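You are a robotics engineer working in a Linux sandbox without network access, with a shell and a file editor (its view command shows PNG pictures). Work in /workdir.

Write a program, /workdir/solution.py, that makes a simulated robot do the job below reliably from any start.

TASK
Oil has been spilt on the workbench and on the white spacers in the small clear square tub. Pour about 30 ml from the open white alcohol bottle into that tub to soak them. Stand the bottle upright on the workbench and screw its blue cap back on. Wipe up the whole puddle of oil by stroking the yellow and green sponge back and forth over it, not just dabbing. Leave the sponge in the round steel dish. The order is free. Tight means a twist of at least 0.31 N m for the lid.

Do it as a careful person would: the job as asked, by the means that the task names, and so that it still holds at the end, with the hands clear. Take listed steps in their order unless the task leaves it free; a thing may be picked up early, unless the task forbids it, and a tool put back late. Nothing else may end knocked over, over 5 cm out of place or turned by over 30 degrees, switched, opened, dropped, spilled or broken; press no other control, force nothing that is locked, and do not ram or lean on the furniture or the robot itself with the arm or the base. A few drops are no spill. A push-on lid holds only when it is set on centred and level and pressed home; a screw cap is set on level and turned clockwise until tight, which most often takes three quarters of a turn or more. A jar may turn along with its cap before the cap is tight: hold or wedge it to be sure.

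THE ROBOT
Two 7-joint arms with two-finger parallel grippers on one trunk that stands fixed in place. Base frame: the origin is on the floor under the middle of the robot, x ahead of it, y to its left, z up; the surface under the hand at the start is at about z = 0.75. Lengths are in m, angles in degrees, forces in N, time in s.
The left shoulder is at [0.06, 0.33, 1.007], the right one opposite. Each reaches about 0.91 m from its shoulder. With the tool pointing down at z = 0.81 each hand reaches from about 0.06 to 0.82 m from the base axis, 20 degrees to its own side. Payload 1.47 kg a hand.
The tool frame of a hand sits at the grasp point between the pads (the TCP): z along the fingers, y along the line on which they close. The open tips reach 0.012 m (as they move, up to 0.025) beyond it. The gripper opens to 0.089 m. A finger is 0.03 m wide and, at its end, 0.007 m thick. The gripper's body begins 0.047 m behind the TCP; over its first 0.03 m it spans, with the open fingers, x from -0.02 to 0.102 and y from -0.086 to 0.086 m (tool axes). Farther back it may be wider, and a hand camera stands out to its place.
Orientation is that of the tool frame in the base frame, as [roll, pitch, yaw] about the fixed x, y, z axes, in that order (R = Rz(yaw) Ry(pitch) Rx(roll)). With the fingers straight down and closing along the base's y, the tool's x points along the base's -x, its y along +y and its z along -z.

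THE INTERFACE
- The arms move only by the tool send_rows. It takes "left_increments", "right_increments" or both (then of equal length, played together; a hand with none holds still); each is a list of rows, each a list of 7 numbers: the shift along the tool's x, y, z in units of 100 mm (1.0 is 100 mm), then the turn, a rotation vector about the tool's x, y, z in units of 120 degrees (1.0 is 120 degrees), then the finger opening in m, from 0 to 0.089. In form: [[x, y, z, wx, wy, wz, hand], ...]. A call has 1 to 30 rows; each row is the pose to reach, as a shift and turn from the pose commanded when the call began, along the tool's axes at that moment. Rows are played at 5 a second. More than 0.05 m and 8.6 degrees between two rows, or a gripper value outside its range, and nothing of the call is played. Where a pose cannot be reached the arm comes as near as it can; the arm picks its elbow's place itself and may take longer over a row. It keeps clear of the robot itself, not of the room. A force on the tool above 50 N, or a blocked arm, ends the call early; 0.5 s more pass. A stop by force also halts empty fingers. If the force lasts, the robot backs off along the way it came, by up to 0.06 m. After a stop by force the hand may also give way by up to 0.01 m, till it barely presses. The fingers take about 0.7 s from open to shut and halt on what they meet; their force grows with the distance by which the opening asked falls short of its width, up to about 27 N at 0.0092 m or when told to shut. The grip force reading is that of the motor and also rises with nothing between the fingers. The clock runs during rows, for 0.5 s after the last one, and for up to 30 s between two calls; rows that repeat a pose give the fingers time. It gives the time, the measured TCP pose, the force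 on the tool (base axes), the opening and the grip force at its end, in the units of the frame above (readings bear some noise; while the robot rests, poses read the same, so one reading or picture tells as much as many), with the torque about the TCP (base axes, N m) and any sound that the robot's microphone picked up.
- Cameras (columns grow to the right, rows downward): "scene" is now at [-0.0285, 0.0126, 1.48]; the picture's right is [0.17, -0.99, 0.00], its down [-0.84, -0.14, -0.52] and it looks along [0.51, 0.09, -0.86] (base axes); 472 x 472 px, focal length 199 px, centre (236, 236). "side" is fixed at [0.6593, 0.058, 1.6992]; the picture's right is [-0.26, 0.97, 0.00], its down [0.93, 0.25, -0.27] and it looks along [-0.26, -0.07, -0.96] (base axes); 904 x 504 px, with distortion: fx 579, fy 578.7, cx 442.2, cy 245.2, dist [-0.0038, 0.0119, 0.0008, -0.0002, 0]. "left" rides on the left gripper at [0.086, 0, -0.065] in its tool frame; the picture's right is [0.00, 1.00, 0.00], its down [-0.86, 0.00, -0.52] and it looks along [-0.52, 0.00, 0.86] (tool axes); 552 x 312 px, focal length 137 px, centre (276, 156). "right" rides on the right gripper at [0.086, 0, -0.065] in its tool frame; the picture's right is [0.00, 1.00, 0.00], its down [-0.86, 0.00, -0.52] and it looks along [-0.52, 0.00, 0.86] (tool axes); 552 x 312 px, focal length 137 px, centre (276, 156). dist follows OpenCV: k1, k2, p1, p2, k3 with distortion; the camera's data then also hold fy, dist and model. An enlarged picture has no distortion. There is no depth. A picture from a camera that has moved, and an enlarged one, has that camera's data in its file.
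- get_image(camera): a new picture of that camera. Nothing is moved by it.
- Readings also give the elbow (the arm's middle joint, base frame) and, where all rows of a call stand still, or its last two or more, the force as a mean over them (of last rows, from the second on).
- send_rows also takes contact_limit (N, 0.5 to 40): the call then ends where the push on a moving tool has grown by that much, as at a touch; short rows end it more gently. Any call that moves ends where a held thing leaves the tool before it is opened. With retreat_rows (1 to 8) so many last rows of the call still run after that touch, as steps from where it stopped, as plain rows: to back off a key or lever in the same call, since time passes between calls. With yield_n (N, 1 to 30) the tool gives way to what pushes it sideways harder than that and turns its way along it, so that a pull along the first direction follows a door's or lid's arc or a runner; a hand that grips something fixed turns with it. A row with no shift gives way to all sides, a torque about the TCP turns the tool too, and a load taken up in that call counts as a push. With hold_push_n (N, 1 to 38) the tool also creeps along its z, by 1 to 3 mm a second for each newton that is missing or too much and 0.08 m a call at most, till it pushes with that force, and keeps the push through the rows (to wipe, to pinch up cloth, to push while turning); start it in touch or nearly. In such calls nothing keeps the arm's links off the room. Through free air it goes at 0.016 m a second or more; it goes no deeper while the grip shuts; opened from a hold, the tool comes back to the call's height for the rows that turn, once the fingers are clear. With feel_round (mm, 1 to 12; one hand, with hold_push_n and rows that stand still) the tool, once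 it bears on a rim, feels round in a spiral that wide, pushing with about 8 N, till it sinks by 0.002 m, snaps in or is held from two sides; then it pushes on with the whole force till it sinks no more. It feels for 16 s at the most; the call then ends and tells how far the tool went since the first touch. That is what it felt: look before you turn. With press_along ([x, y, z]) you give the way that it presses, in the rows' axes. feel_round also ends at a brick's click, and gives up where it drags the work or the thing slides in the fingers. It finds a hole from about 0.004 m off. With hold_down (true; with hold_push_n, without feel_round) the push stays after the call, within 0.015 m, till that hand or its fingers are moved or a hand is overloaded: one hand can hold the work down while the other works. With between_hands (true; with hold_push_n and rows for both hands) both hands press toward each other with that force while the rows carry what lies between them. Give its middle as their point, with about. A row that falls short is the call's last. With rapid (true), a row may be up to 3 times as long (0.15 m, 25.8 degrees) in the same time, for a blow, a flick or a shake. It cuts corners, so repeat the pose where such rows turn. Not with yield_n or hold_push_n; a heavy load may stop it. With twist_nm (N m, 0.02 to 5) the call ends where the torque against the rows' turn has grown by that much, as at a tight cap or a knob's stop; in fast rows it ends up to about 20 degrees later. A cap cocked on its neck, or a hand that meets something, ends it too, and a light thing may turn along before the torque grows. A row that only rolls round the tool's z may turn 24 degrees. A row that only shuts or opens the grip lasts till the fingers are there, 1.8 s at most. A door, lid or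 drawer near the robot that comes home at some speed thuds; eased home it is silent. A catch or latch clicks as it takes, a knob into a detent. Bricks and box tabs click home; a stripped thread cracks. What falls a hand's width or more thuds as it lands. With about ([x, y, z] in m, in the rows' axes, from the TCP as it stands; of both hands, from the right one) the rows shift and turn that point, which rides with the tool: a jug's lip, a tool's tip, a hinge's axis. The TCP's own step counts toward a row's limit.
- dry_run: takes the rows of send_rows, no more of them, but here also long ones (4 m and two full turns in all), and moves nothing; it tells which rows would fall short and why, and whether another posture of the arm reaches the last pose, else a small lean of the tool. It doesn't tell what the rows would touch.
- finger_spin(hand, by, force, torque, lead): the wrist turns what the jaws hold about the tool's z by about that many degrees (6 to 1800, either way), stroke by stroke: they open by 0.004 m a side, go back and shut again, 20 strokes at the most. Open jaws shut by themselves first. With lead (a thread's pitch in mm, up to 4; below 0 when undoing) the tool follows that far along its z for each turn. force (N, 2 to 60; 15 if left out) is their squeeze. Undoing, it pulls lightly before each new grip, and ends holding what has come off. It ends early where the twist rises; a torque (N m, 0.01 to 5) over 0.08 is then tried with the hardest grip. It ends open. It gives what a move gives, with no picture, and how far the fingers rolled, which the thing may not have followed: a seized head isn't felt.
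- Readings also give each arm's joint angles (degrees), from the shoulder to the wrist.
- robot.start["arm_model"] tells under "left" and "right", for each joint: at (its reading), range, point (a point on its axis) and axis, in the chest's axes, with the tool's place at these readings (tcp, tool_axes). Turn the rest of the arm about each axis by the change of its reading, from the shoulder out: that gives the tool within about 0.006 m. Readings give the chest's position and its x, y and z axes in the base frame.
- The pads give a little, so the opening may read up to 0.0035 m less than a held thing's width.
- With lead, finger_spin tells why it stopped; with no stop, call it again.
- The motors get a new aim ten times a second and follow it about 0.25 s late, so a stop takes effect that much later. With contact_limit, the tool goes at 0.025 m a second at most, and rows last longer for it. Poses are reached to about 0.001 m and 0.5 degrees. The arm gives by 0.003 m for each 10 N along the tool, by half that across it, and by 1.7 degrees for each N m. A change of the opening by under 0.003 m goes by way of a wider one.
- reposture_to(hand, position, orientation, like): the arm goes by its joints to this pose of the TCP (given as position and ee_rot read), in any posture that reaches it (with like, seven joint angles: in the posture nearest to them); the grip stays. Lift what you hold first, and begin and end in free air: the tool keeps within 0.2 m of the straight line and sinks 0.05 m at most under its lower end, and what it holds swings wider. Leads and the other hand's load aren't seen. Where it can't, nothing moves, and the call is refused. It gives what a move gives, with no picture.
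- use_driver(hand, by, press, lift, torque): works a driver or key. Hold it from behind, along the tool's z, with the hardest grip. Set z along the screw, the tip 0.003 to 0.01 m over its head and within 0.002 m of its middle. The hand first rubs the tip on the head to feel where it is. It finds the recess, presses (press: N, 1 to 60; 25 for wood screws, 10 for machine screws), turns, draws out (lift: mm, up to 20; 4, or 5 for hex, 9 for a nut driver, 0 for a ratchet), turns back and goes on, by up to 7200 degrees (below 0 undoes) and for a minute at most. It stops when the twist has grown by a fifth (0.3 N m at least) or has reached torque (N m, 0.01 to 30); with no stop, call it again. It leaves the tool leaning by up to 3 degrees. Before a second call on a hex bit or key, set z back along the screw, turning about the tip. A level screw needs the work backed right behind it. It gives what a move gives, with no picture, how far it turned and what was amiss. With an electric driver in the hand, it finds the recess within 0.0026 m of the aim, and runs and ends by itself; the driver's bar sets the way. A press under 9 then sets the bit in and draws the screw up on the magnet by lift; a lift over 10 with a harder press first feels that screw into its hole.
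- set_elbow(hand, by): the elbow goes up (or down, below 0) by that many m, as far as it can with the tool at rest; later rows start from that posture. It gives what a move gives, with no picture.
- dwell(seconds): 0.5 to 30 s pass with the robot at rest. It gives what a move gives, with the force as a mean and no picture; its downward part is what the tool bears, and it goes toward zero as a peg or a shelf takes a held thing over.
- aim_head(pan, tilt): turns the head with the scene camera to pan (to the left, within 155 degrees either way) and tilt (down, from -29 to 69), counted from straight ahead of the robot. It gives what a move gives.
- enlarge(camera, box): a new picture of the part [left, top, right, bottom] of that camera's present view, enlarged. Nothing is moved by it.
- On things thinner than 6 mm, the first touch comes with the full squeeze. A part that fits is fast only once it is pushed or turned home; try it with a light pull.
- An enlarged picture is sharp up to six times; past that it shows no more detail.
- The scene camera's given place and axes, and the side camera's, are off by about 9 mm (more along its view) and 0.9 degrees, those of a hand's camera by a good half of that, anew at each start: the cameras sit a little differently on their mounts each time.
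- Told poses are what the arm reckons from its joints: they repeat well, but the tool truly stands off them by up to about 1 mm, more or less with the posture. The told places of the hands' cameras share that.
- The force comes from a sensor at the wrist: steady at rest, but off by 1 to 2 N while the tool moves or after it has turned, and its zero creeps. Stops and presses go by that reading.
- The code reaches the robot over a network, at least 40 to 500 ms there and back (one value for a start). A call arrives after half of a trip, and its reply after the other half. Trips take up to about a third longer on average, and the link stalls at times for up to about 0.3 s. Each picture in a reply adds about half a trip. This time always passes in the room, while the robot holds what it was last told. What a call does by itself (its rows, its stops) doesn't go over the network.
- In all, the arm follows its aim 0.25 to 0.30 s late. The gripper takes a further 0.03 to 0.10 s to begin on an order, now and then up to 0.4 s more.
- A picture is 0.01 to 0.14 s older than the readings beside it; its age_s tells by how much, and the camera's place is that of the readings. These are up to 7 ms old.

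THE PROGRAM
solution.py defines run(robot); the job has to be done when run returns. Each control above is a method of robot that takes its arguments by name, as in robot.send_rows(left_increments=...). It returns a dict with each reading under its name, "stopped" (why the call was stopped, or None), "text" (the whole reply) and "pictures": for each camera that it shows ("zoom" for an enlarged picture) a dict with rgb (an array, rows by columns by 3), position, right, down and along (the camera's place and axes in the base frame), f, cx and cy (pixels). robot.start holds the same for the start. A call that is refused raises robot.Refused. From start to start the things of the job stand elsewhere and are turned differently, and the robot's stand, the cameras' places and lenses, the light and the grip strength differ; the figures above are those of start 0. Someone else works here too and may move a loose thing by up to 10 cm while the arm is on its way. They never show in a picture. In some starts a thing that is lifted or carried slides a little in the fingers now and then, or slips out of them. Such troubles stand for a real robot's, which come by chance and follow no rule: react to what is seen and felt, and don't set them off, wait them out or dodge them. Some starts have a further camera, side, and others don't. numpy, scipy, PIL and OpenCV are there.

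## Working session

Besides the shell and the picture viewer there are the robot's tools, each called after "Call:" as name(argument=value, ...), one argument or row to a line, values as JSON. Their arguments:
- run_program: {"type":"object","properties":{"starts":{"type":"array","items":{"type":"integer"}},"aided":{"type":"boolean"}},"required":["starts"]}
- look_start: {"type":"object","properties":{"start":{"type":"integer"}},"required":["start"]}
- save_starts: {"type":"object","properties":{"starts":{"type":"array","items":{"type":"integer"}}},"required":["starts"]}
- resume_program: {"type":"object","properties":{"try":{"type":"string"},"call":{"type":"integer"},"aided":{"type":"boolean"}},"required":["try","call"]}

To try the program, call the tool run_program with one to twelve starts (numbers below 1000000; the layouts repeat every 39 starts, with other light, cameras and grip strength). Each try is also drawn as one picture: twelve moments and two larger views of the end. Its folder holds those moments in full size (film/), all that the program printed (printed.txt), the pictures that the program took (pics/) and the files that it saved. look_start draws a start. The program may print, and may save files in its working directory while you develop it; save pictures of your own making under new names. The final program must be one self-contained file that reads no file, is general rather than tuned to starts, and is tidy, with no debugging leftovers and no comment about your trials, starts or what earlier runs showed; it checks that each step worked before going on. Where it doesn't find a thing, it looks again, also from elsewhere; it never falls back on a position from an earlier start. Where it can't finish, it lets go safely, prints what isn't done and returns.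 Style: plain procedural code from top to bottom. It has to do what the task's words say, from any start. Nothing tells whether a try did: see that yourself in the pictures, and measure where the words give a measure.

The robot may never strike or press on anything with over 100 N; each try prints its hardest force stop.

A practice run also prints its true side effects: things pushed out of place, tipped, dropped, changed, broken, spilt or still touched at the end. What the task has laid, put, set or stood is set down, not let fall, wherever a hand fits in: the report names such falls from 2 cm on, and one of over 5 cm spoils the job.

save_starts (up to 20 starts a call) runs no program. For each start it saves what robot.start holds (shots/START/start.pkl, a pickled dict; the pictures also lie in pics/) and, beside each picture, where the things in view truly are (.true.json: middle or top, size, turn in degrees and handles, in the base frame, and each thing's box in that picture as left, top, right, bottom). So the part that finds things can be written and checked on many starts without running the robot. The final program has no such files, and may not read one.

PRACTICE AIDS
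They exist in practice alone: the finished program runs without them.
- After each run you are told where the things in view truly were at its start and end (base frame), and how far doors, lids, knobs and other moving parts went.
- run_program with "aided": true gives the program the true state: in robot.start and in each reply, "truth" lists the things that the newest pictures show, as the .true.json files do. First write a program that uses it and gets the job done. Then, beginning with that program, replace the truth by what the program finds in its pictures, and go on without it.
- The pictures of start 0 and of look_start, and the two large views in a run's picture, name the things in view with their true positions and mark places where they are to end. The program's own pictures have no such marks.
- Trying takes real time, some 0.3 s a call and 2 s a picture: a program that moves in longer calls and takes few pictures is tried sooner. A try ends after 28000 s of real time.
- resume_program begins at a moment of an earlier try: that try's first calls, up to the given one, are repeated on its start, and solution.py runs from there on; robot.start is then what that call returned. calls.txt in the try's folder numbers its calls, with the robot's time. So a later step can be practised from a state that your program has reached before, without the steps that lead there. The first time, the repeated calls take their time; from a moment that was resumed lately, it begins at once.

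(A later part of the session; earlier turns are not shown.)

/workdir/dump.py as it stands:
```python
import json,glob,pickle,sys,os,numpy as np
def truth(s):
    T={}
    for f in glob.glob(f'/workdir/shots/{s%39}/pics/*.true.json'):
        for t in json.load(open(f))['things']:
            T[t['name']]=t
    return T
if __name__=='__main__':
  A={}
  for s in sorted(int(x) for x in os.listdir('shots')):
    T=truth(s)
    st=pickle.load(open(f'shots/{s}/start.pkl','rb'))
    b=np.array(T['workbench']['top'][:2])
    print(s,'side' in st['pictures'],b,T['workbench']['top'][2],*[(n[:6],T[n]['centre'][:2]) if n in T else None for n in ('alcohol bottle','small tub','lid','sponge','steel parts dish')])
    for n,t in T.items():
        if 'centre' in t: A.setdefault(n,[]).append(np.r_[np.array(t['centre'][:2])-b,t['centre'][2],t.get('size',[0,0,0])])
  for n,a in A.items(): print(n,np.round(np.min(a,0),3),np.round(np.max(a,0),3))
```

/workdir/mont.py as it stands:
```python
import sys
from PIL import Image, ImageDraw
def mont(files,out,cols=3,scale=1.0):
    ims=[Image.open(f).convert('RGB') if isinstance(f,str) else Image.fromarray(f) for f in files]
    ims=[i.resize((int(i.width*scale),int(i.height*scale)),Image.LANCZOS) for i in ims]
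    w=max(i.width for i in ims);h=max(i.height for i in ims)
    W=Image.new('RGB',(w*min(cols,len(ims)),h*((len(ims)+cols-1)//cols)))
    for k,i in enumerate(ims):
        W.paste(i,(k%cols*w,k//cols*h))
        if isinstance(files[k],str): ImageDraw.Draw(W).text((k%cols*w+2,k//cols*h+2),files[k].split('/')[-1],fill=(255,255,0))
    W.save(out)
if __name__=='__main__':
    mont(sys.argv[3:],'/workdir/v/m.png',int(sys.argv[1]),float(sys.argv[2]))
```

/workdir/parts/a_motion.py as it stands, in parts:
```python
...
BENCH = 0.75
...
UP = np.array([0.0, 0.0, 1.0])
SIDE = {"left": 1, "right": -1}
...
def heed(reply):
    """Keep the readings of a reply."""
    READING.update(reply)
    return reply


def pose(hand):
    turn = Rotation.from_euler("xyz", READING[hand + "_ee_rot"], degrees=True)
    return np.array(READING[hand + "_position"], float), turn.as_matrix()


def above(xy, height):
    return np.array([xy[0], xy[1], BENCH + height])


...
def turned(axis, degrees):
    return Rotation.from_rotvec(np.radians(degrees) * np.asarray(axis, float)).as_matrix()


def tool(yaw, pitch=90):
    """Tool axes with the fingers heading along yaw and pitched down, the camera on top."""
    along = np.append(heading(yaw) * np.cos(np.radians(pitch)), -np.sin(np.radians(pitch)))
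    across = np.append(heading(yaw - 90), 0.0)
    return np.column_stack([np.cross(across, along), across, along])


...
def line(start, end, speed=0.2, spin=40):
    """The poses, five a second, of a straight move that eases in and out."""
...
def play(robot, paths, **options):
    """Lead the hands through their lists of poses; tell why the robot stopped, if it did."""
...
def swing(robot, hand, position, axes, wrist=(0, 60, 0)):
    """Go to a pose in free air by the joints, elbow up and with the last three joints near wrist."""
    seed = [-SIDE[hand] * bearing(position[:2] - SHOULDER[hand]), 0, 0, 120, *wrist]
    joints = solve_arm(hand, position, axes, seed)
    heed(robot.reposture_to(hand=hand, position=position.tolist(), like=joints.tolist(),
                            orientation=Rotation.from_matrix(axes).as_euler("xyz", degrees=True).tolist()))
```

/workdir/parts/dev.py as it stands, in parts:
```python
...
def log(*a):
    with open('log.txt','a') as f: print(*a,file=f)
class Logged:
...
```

View /workdir/v/m.png

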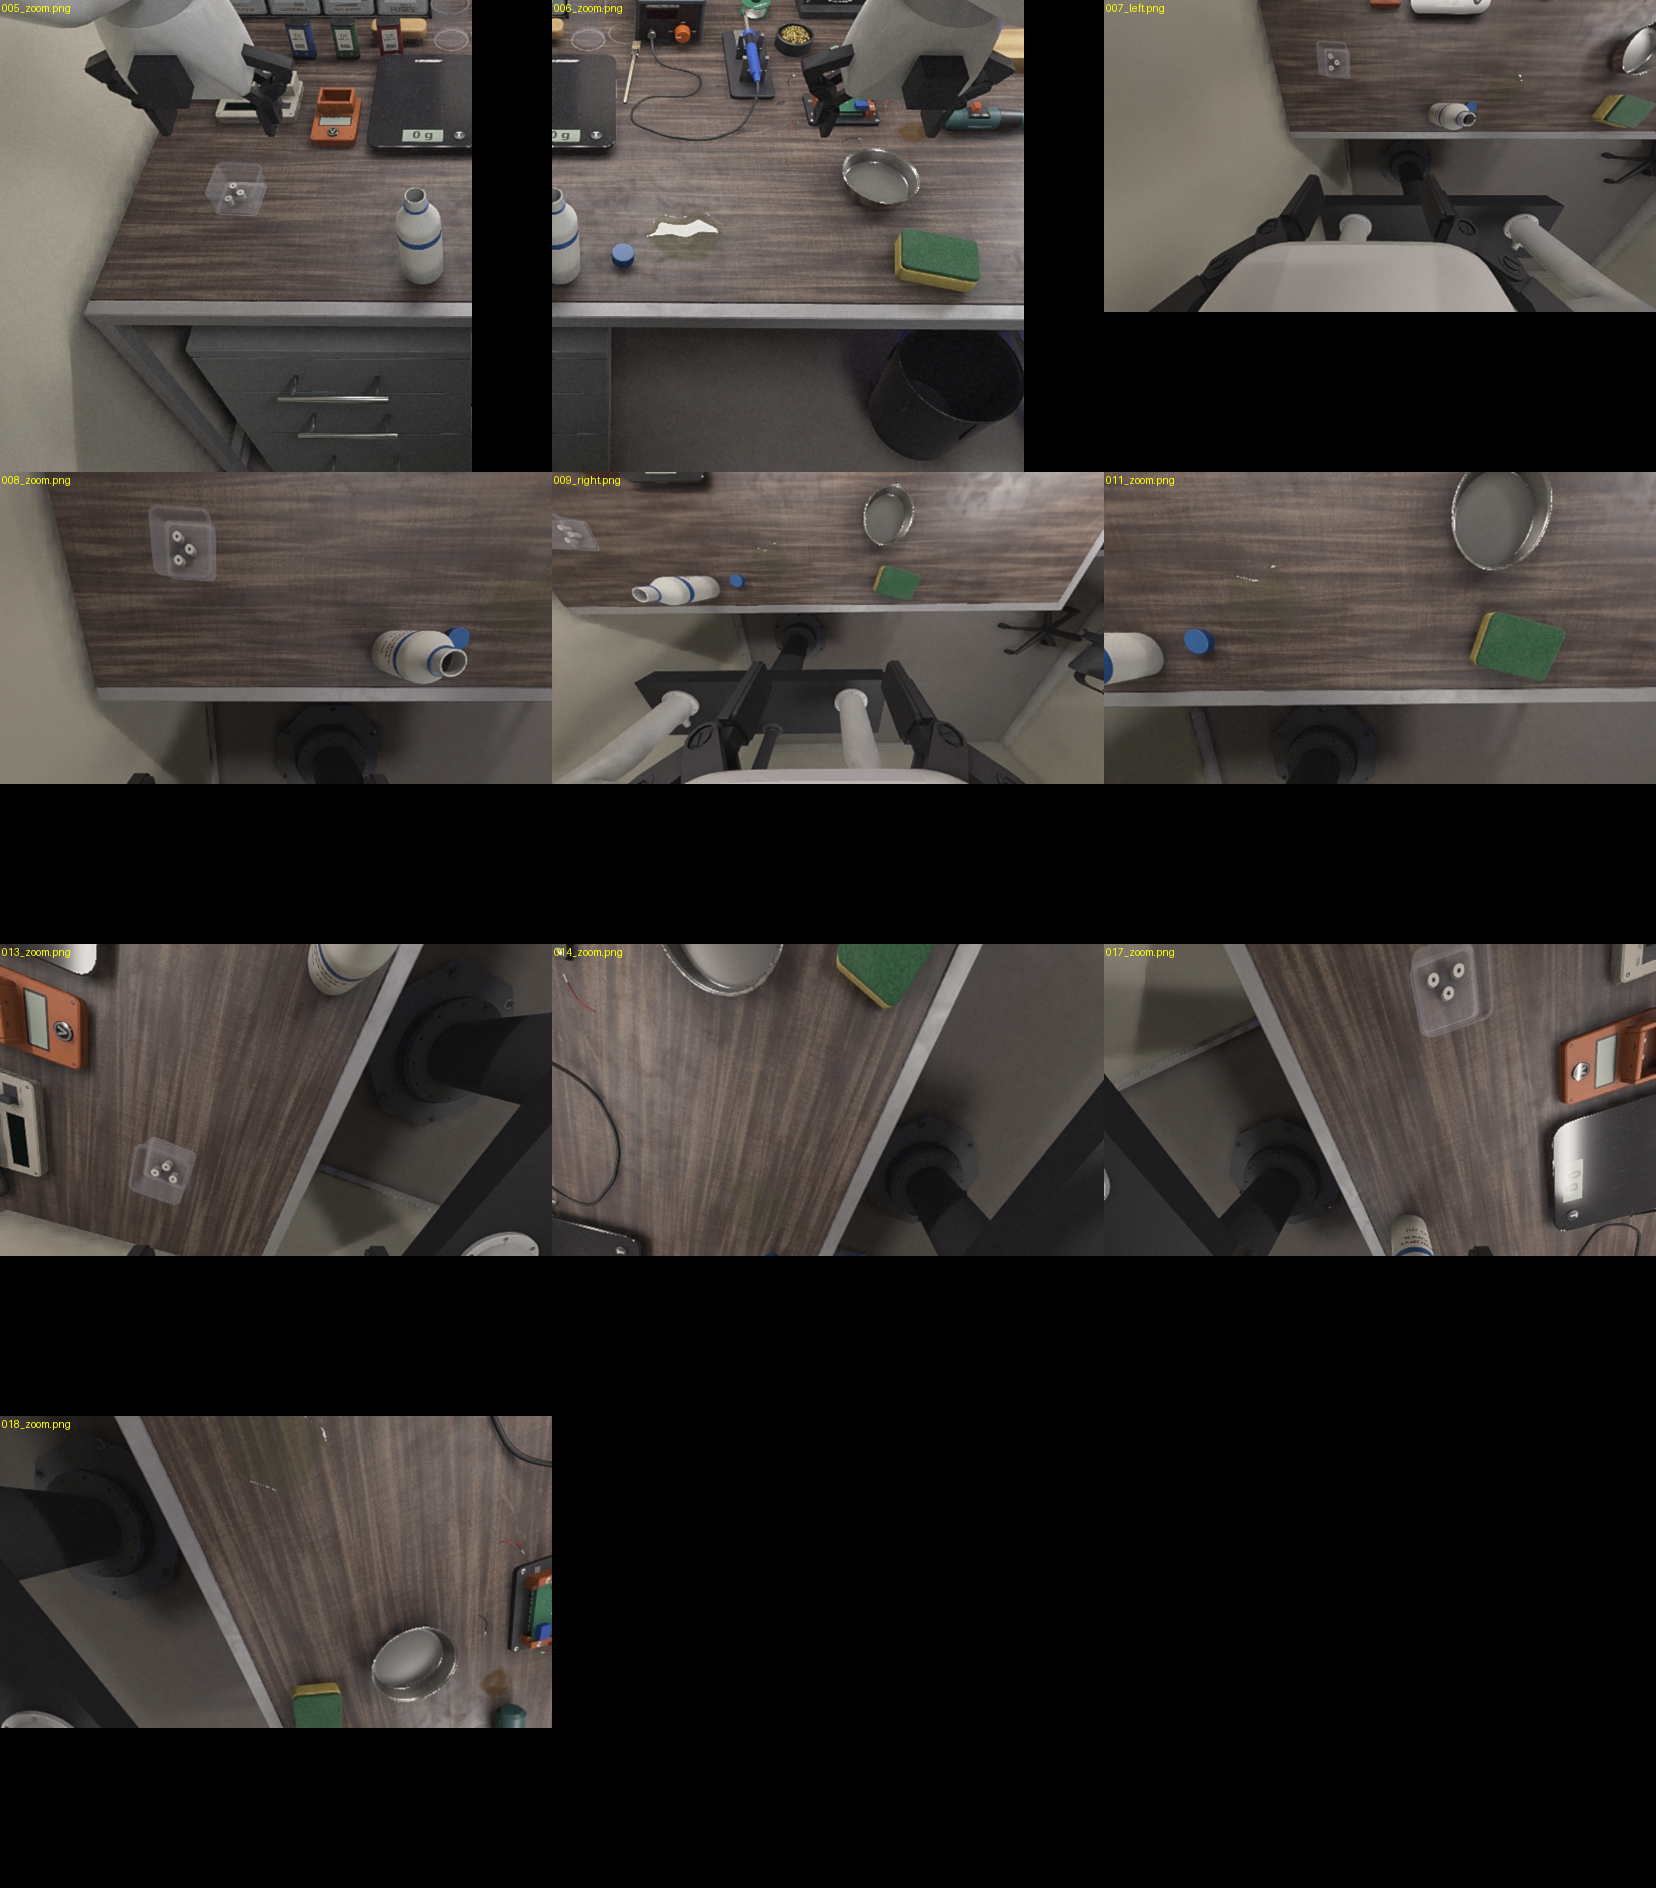

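```bash
cd /workdir && cat runs/011_start12/pics/008_zoom.json; echo; cat > parts/b_see.py <<'E'


# ---------------------------------------------------------------- seeing

MOUNT = {"left": np.zeros(6), "right": np.zeros(6), "scene": np.zeros(6)}


def remounted(picture, error):
    """The picture with its camera shifted and turned by error, given in the camera's axes."""
    axes = np.column_stack([picture["right"], picture["down"], picture["along"]])
    return dict(picture, eye=np.array(picture["position"]) + axes @ error[:3],
                axes=axes @ Rotation.from_rotvec(error[3:]).as_matrix())


def project(picture, points):
    local = (points - picture["eye"]) @ picture["axes"]
    return local[..., :2] / np.maximum(local[..., 2:], 1e-4) * picture["f"] + [picture["cx"] - 0.5, picture["cy"] - 0.5]


def unproject(picture, pixels, height):
    """Where the rays through these pixels meet the level at this height over the bench."""
    local = (pixels - np.array([picture["cx"] - 0.5, picture["cy"] - 0.5])) / picture["f"]
    rays = local @ picture["axes"][:, :2].T + picture["axes"][:, 2]
    return picture["eye"][:2] + rays[..., :2] * (BENCH + height - picture["eye"][2]) / rays[..., 2:]


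def grid(centre, reach, step):
    """The x, y of the cells of a map round centre."""
    reach = np.broadcast_to(reach, 2)
    spans = [centre[i] + step * np.arange(-round(reach[i] / step), round(reach[i] / step) + 1) for i in (0, 1)]
    return np.dstack(np.meshgrid(*spans, indexing="ij"))


def raised(xy, height):
    return np.concatenate([xy, np.broadcast_to(BENCH + height, xy.shape[:-1])[..., None]], axis=-1)


def sample(image, pixels):
    """The image at these pixels; not a number outside it."""
    flat = pixels.reshape(pixels.shape[0], -1, 2).astype(np.float32)
    values = cv2.remap(image.astype(np.float32), flat, None, cv2.INTER_LINEAR, borderValue=[np.nan] * 4)
    return values.reshape(pixels.shape[:-1] + image.shape[2:])


def top_view(picture, cells, height=0.0):
    return sample(picture["rgb"], project(picture, raised(cells, height)))


def blur(image, sigma):
    """Gaussian blur that leaves out what is not a number."""
    known = np.isfinite(image)
    weight = cv2.GaussianBlur(known.astype(np.float32), (0, 0), sigma)
    return cv2.GaussianBlur(np.where(known, image, 0).astype(np.float32), (0, 0), sigma) / np.maximum(weight, 1e-6)


def grain_matches(first, second, cells):
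    """Pixels of two pictures that show the same bits of the bench's grain."""
    half, search = 24, 32
    maps = [np.log(top_view(picture, cells).mean(axis=2) + 5) for picture in (first, second)]
    grain = [np.nan_to_num(np.clip(blur(m, 0.8) - blur(m, 3) + 0 * m, -0.06, 0.06)) for m in maps]
    shared = ndimage.minimum_filter(np.isfinite(maps[0] + maps[1]), 2 * half)
    step = cells[1, 1] - cells[0, 0]
    pairs = []
    for i in range(half + search, cells.shape[0] - half - search, half):
        for j in range(half + search, cells.shape[1] - half - search, half):
            if not shared[i, j]:
                continue
            wide = half + search
            fit = cv2.matchTemplate(grain[1][i - wide:i + wide, j - wide:j + wide],
                                    grain[0][i - half:i + half, j - half:j + half], cv2.TM_CCOEFF_NORMED)
            a, b = np.unravel_index(fit.argmax(), fit.shape)
            if fit[a, b] > 0.55 and 0 < a < 2 * search and 0 < b < 2 * search:
                before, after = np.array([fit[a - 1, b], fit[a, b - 1]]), np.array([fit[a + 1, b], fit[a, b + 1]])
                peak = np.array([a, b]) - search + 0.5 * (after - before) / (2 * fit[a, b] - before - after + 1e-9)
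                pairs.append([cells[i, j], cells[i, j] + peak * step])
    pairs = raised(np.reshape(pairs, (-1, 2, 2)), 0.0)
    return project(first, pairs[:, 0]), project(second, pairs[:, 1])


def fit_mounts(views, cells):
    """Find how each camera sits on its mount, so that all pictures agree on the bench's grain."""
    def mounted(errors):
        return [remounted(view, errors.reshape(3, 6)[list(MOUNT).index(view["camera"])]) for view in views]

    def misfit(errors):
        pictures = mounted(errors)
        gaps = [unproject(pictures[a], first, 0) - unproject(pictures[b], second, 0) for a, b, first, second in matches]
        return np.append(np.vstack(gaps) / [0.0005, 0.001], errors / np.tile([0.006] * 3 + [0.01] * 3, 3))

    errors = np.concatenate(list(MOUNT.values()))
    for _ in range(2):
        pictures = mounted(errors)
        matches = [(a, b, *grain_matches(pictures[a], pictures[b], cells)) for a in range(len(views)) for b in range(a)]
        for loss in ("soft_l1", "cauchy"):
            errors = least_squares(misfit, errors, loss=loss, x_scale=0.01).x
    MOUNT.update(zip(MOUNT, errors.reshape(3, 6)))
    gaps = np.linalg.norm(misfit(errors)[:-18].reshape(-1, 2), axis=1)
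    return (gaps < 2).sum(), len(gaps), np.median(gaps)
E
cat > data.py <<'E'
import glob,json,numpy as np,pickle,os
from PIL import Image
from dump import truth
from mont import mont
np.set_printoptions(precision=4,suppress=True,linewidth=200)
def load(f,camera=None):
    j=json.load(open(f[:-4]+'.json')); p={k:(np.array(v) if isinstance(v,list) else v) for k,v in j.items()}
    p['rgb']=np.array(Image.open(f).convert('RGB')); p['file']=f
    if camera: p['camera']=camera
    return p
def survey(d):
    fs=[f for f in sorted(glob.glob(d+'/pics/*.png')) if '/000_' not in f][:10]
    return [load(f,c) for f,c in zip(fs,'scene scene left left right right left right left right'.split())]
def u8(a): return np.clip(np.nan_to_num(a),0,255).astype(np.uint8)
def up(a): return np.ascontiguousarray(a[::-1,::-1])
E
cat > t1.py <<'E'
from data import *
import time
exec(open('parts/a_motion.py').read()+open('parts/b_see.py').read())
for s in (12,0,2):
    V=survey(f'runs/011_start{s}'); V=[v for v in V if 'zoom' in v['file']]
    for k in MOUNT: MOUNT[k]=np.zeros(6)
    cells=grid((0.55,0),(0.3,0.6),0.0012)
    t=time.time(); print(s,fit_mounts(V,cells),time.time()-t)
    for k,m in MOUNT.items(): print(k,m[:3]*1000,np.degrees(m[3:]))
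    T=truth(s); lid=np.array(T['lid']['centre'][:2])
    for v in V:
        c=grid(lid,0.04,0.0005); im=top_view(remounted(v,MOUNT[v['camera']]),c,0.008)
        m=im[...,2]>1.4*im[...,0]
        if m.sum()>500: print('  lid',v['camera'],(c[m].mean(0)-lid)*1000,m.sum())
E
python3 t1.py
```

```text
{"position": [0.5241, 0.2407, 1.1386], "right": [-0.0012, -1.0, 0.0028], "down": [-0.9323, 0.0022, 0.3615], "along": [-0.3615, -0.0021, -0.9323], "f": 273.4, "cx": 276.0, "cy": 264.0, "age_s": 0.027}
12 (np.int64(1158), 1455, np.float64(0.3030121294187352)) 9.92329454421997
left [  6.5585   6.35   -12.4303] [-0.0818 -0.0157 -0.166 ]
right [ 1.354  -2.5098  3.0467] [-0.366   0.0528  0.3889]
scene [ 0.9757 -6.8126  4.4356] [-0.9229 -0.6429 -0.3277]
  lid scene [-0.9471  0.0437] 3355
  lid left [-2.1239  0.2122] 3193
  lid right [0.0244 0.8276] 4000
0 (np.int64(1129), 1421, np.float64(0.4143989979161215)) 9.281823635101318
left [-1.3351  2.3013  1.7086] [-0.5564 -0.3683  0.2218]
right [-4.6594  2.6723 -4.3124] [-0.1806 -0.4304  0.305 ]
scene [ 6.845  -4.8009  7.7448] [-0.1117  0.2445  0.0904]
  lid scene [-1.7983 -0.7528] 3461
  lid left [-0.3305 -1.4633] 3351
  lid right [-0.6755  0.2667] 4300
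  lid left [-1.0962  1.0924] 2474
  lid left [-0.4698 -1.3542] 3859
2 (np.int64(1135), 1456, np.float64(0.5127160126364663)) 8.552523851394653
left [-5.0959 -3.2625 -2.8879] [ 0.1012 -0.2685 -0.3005]
right [-1.5645  3.3559  3.1535] [-0.3657  0.4067  0.1589]
scene [  0.1831   4.5683 -15.7256] [-0.8712  1.1997 -0.238 ]
  lid scene [-0.5863  0.4344] 3458
  lid left [ 1.2628 -0.4298] 3528
  lid left [0.6289 0.0211] 3293
  lid left [ 1.082  -1.4922] 3996
```

```bash
cd /workdir && cat >> data.py <<'E'
def calibrated(d,env):
    V=survey(d); f=d+'/mount.pkl'
    M=env['MOUNT']
    if os.path.exists(f): M.update(pickle.load(open(f,'rb')))
    else:
        for k in M: M[k]=np.zeros(6)
        print(d,env['fit_mounts']([v for v in V if 'zoom' in v['file']],env['grid']((0.55,0),(0.3,0.6),0.0012)))
        pickle.dump(dict(M),open(f,'wb'))
    return [env['remounted'](v,M[v['camera']]) for v in V]
E
cat > t2.py <<'E'
from data import *
exec(open('parts/a_motion.py').read()+open('parts/b_see.py').read())
ims=[]
for s in (0,2):
    V=calibrated(f'runs/011_start{s}',globals()); T=truth(s); b=np.array(T['workbench']['top'][:2])
    cells=grid((0.58,0.05),(0.22,0.6),0.002)
    ref=(abs(cells[...,0]-b[0]+0.24)<0.09)&(abs(cells[...,1]-b[1]-0.2)<0.4)
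    L=np.array([np.log(top_view(v,cells)+4) for v in V])
    for l,v in zip(L,V):
        w=np.nanmedian(l[ref],0); l-=w
        x=l[ref]; x=x[np.isfinite(x[:,0])]; x=x[np.abs(x[:,2]-x[:,0])<0.2]
        print(s,v['camera'],np.exp(w).round(),(w-w[0]).round(3),np.polyfit(x[:,2]-x[:,0],x[:,1]-x[:,0],1))
    blue=L[...,2]-L[...,0]; green=L[...,1]-0.5*L[...,0]-0.5*L[...,2]
    for sel in (slice(0,2),slice(2,10)):
        ims+=[up(u8(np.exp(np.nanmedian(L[sel],0))*100)),up(u8(128+400*np.nanmedian(blue[sel],0))),up(u8(128+1000*np.nanmedian(green[sel],0)))]
mont(ims,'v/m.png',3)
E
python3 t2.py 2>/dev/null
```

```text
runs/011_start0 (np.int64(1129), 1421, np.float64(0.4143989979161215))
0 scene [121. 109. 102.] [ 0.    -0.103 -0.169] [ 0.4937 -0.0002]
0 scene [129. 119. 110.] [ 0.    -0.087 -0.165] [ 0.5341 -0.005 ]
0 left [102.  89.  81.] [ 0.    -0.137 -0.235] [ 0.5181 -0.0125]
0 left [97. 83. 75.] [ 0.    -0.158 -0.252] [ 0.4309 -0.0017]
0 right [110.  97.  87.] [ 0.    -0.132 -0.242] [ 0.551  -0.0143]
0 right [109.  98.  87.] [ 0.    -0.106 -0.224] [ 0.554  -0.0279]
0 left [104.  88.  80.] [ 0.    -0.165 -0.262] [ 0.4923 -0.0031]
0 right [102.  92.  80.] [ 0.    -0.104 -0.236] [ 0.5633 -0.0355]
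0 left [105.  91.  84.] [ 0.    -0.146 -0.229] [ 0.3981 -0.0017]
0 right [103.  93.  84.] [ 0.    -0.097 -0.204] [ 0.7014 -0.0296]
runs/011_start2 (np.int64(1135), 1456, np.float64(0.5127160126364663))
2 scene [127. 113. 106.] [ 0.    -0.117 -0.179] [ 0.5067 -0.0028]
2 scene [131. 116. 108.] [ 0.    -0.118 -0.194] [ 0.4854 -0.0028]
2 left [104. 100.  98.] [ 0.    -0.036 -0.054] [ 0.5545 -0.0005]
2 left [108. 104. 102.] [ 0.    -0.039 -0.056] [0.489  0.0005]
2 right [97. 85. 78.] [ 0.    -0.126 -0.217] [ 0.5746 -0.0046]
2 right [109.  98.  89.] [ 0.    -0.112 -0.208] [ 0.5224 -0.0079]
2 left [114. 109. 108.] [ 0.    -0.047 -0.061] [0.623  0.0026]
2 right [106.  95.  87.] [ 0.    -0.108 -0.201] [ 0.6773 -0.0141]
2 left [111. 107. 105.] [ 0.    -0.038 -0.052] [ 0.2068 -0.0006]
2 right [107.  97.  89.] [ 0.    -0.105 -0.187] [ 0.4275 -0.0098]
```

View /workdir/v/m.png

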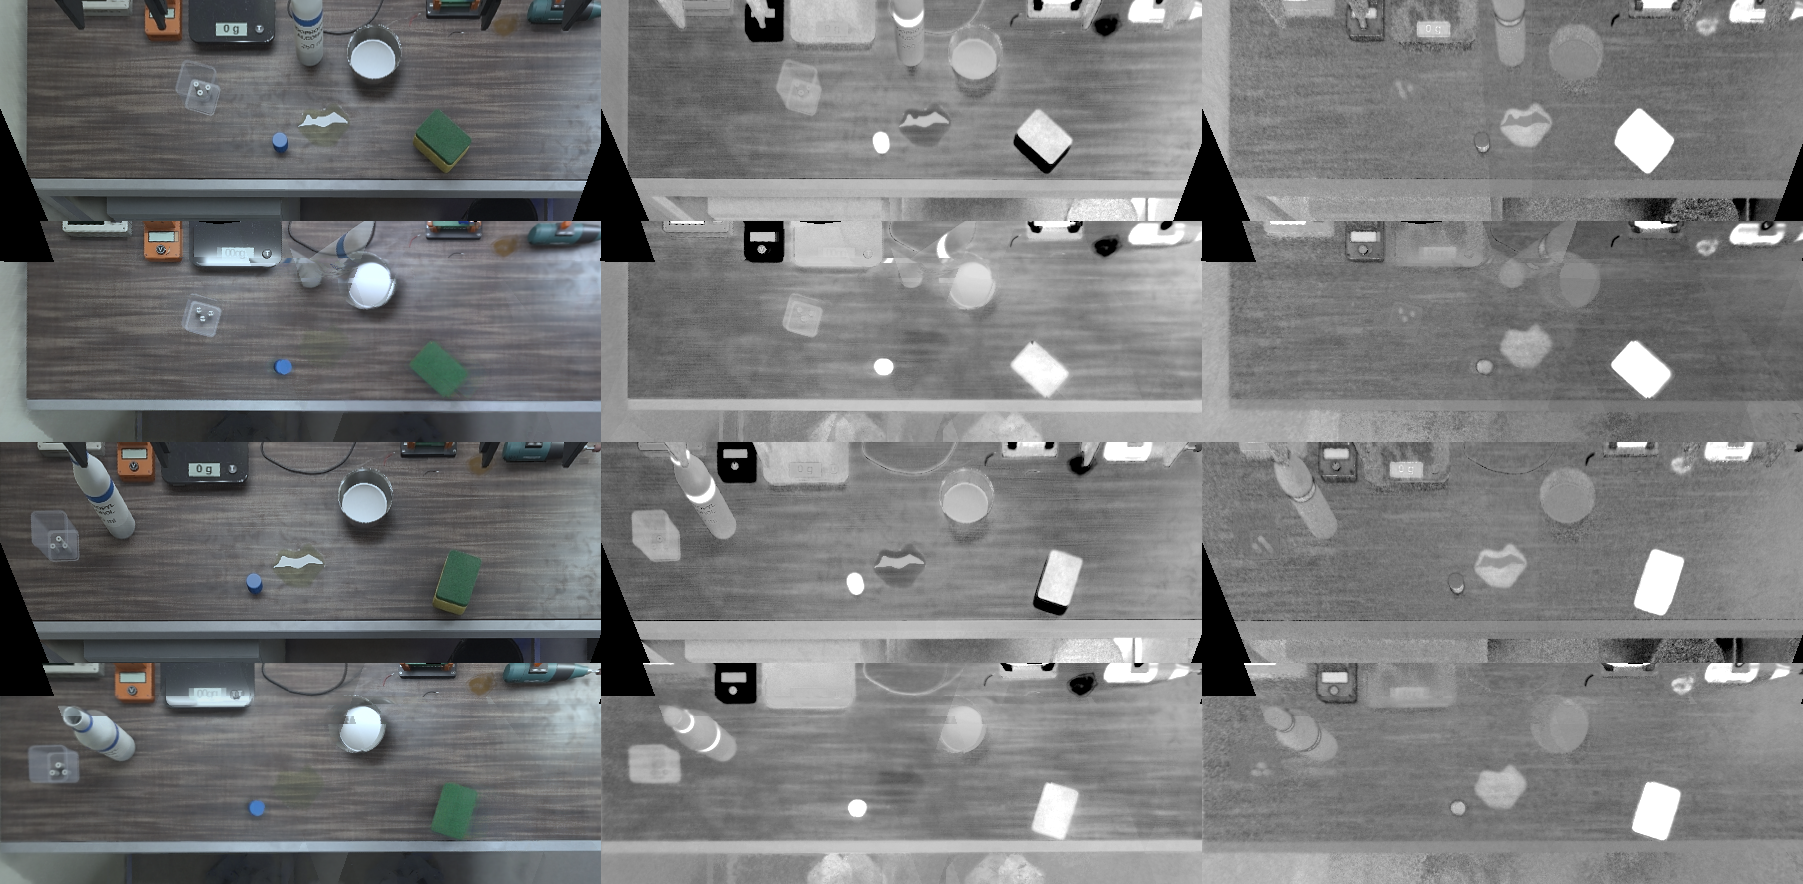

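```bash
cd /workdir && python3 - <<'E'
s=open('parts/b_see.py').read()
s=s.replace('''def grid(centre''','''def look(robot, camera, point, reach):
    """A picture enlarged on what lies within reach of a point."""
    lens = LENS[camera]
    if camera != "scene":
        position, axes = pose(camera)
        lens = dict(lens, eye=position + axes @ HAND_EYE, axes=axes @ HAND_VIEW)
    size = np.array(lens["rgb"].shape[1::-1])
    depth = (point - lens["eye"]) @ lens["axes"][:, 2]
    span = np.round(size * np.clip(2 * reach * lens["f"] / (depth * size[1]), 1 / 6, 1))
    corner = np.round(np.clip(project(lens, point) - span / 2, 0, size - span))
    picture = robot.enlarge(camera=camera, box=[int(v) for v in (*corner, *(corner + span))])["pictures"]["zoom"]
    return remounted(dict(picture, camera=camera), MOUNT[camera])


def grid(centre''')
s=s.replace('''MOUNT = {''','''HAND_EYE = np.array([0.086, 0.0, -0.065])
HAND_VIEW = np.array([[0.0, -0.857, -0.516], [1.0, 0.0, 0.0], [0.0, -0.516, 0.857]])
LENS = {}
MOUNT = {''')
open('parts/b_see.py','w').write(s)
s=open('data.py').read()
s=s.replace("[:10]","[:9]").replace("'scene scene left left right right left right left right'","'left right left right left right scene scene scene'")
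open('data.py','w').write(s)
E
cat > parts/s1.py <<'E'
def run(robot):
    robot=Logged(robot)
    heed(robot.start)
    heed(robot.aim_head(pan=0,tilt=52))
    LENS.update(robot.start["pictures"], scene=remounted(robot.get_image(camera="scene")["pictures"]["scene"], np.zeros(6)))
    for h in ('right','left'):
        swing(robot,h,np.array([0.53,0.24*SIDE[h],1.02]),tool(-70))
    for h in SIDE: look(robot,h,above(pose(h)[0],0),0.2)
    play(robot,{h:line(pose(h),(pose(h)[0],pose(h)[1]@turned(UP,-140)),spin=90) for h in SIDE})
    for h in SIDE: look(robot,h,above(pose(h)[0],0),0.2)
    play(robot,{h:line(pose(h),(np.array([0.53,0.24*SIDE[h],1.10]),tool(0,80))) for h in SIDE})
    for h in SIDE: look(robot,h,above(pose(h)[0],0)+[0.04,0,0],0.28)
    for y in (0.36,0.03,-0.3): look(robot,'scene',above((0.57,y),0.03),0.27)
E
sed -i "s/if '\/000_' not in f\]/if 'zoom' in f]/" data.py
cat parts/a_motion.py parts/b_see.py parts/dev.py parts/s1.py > solution.py
```

```text
(no output)
```

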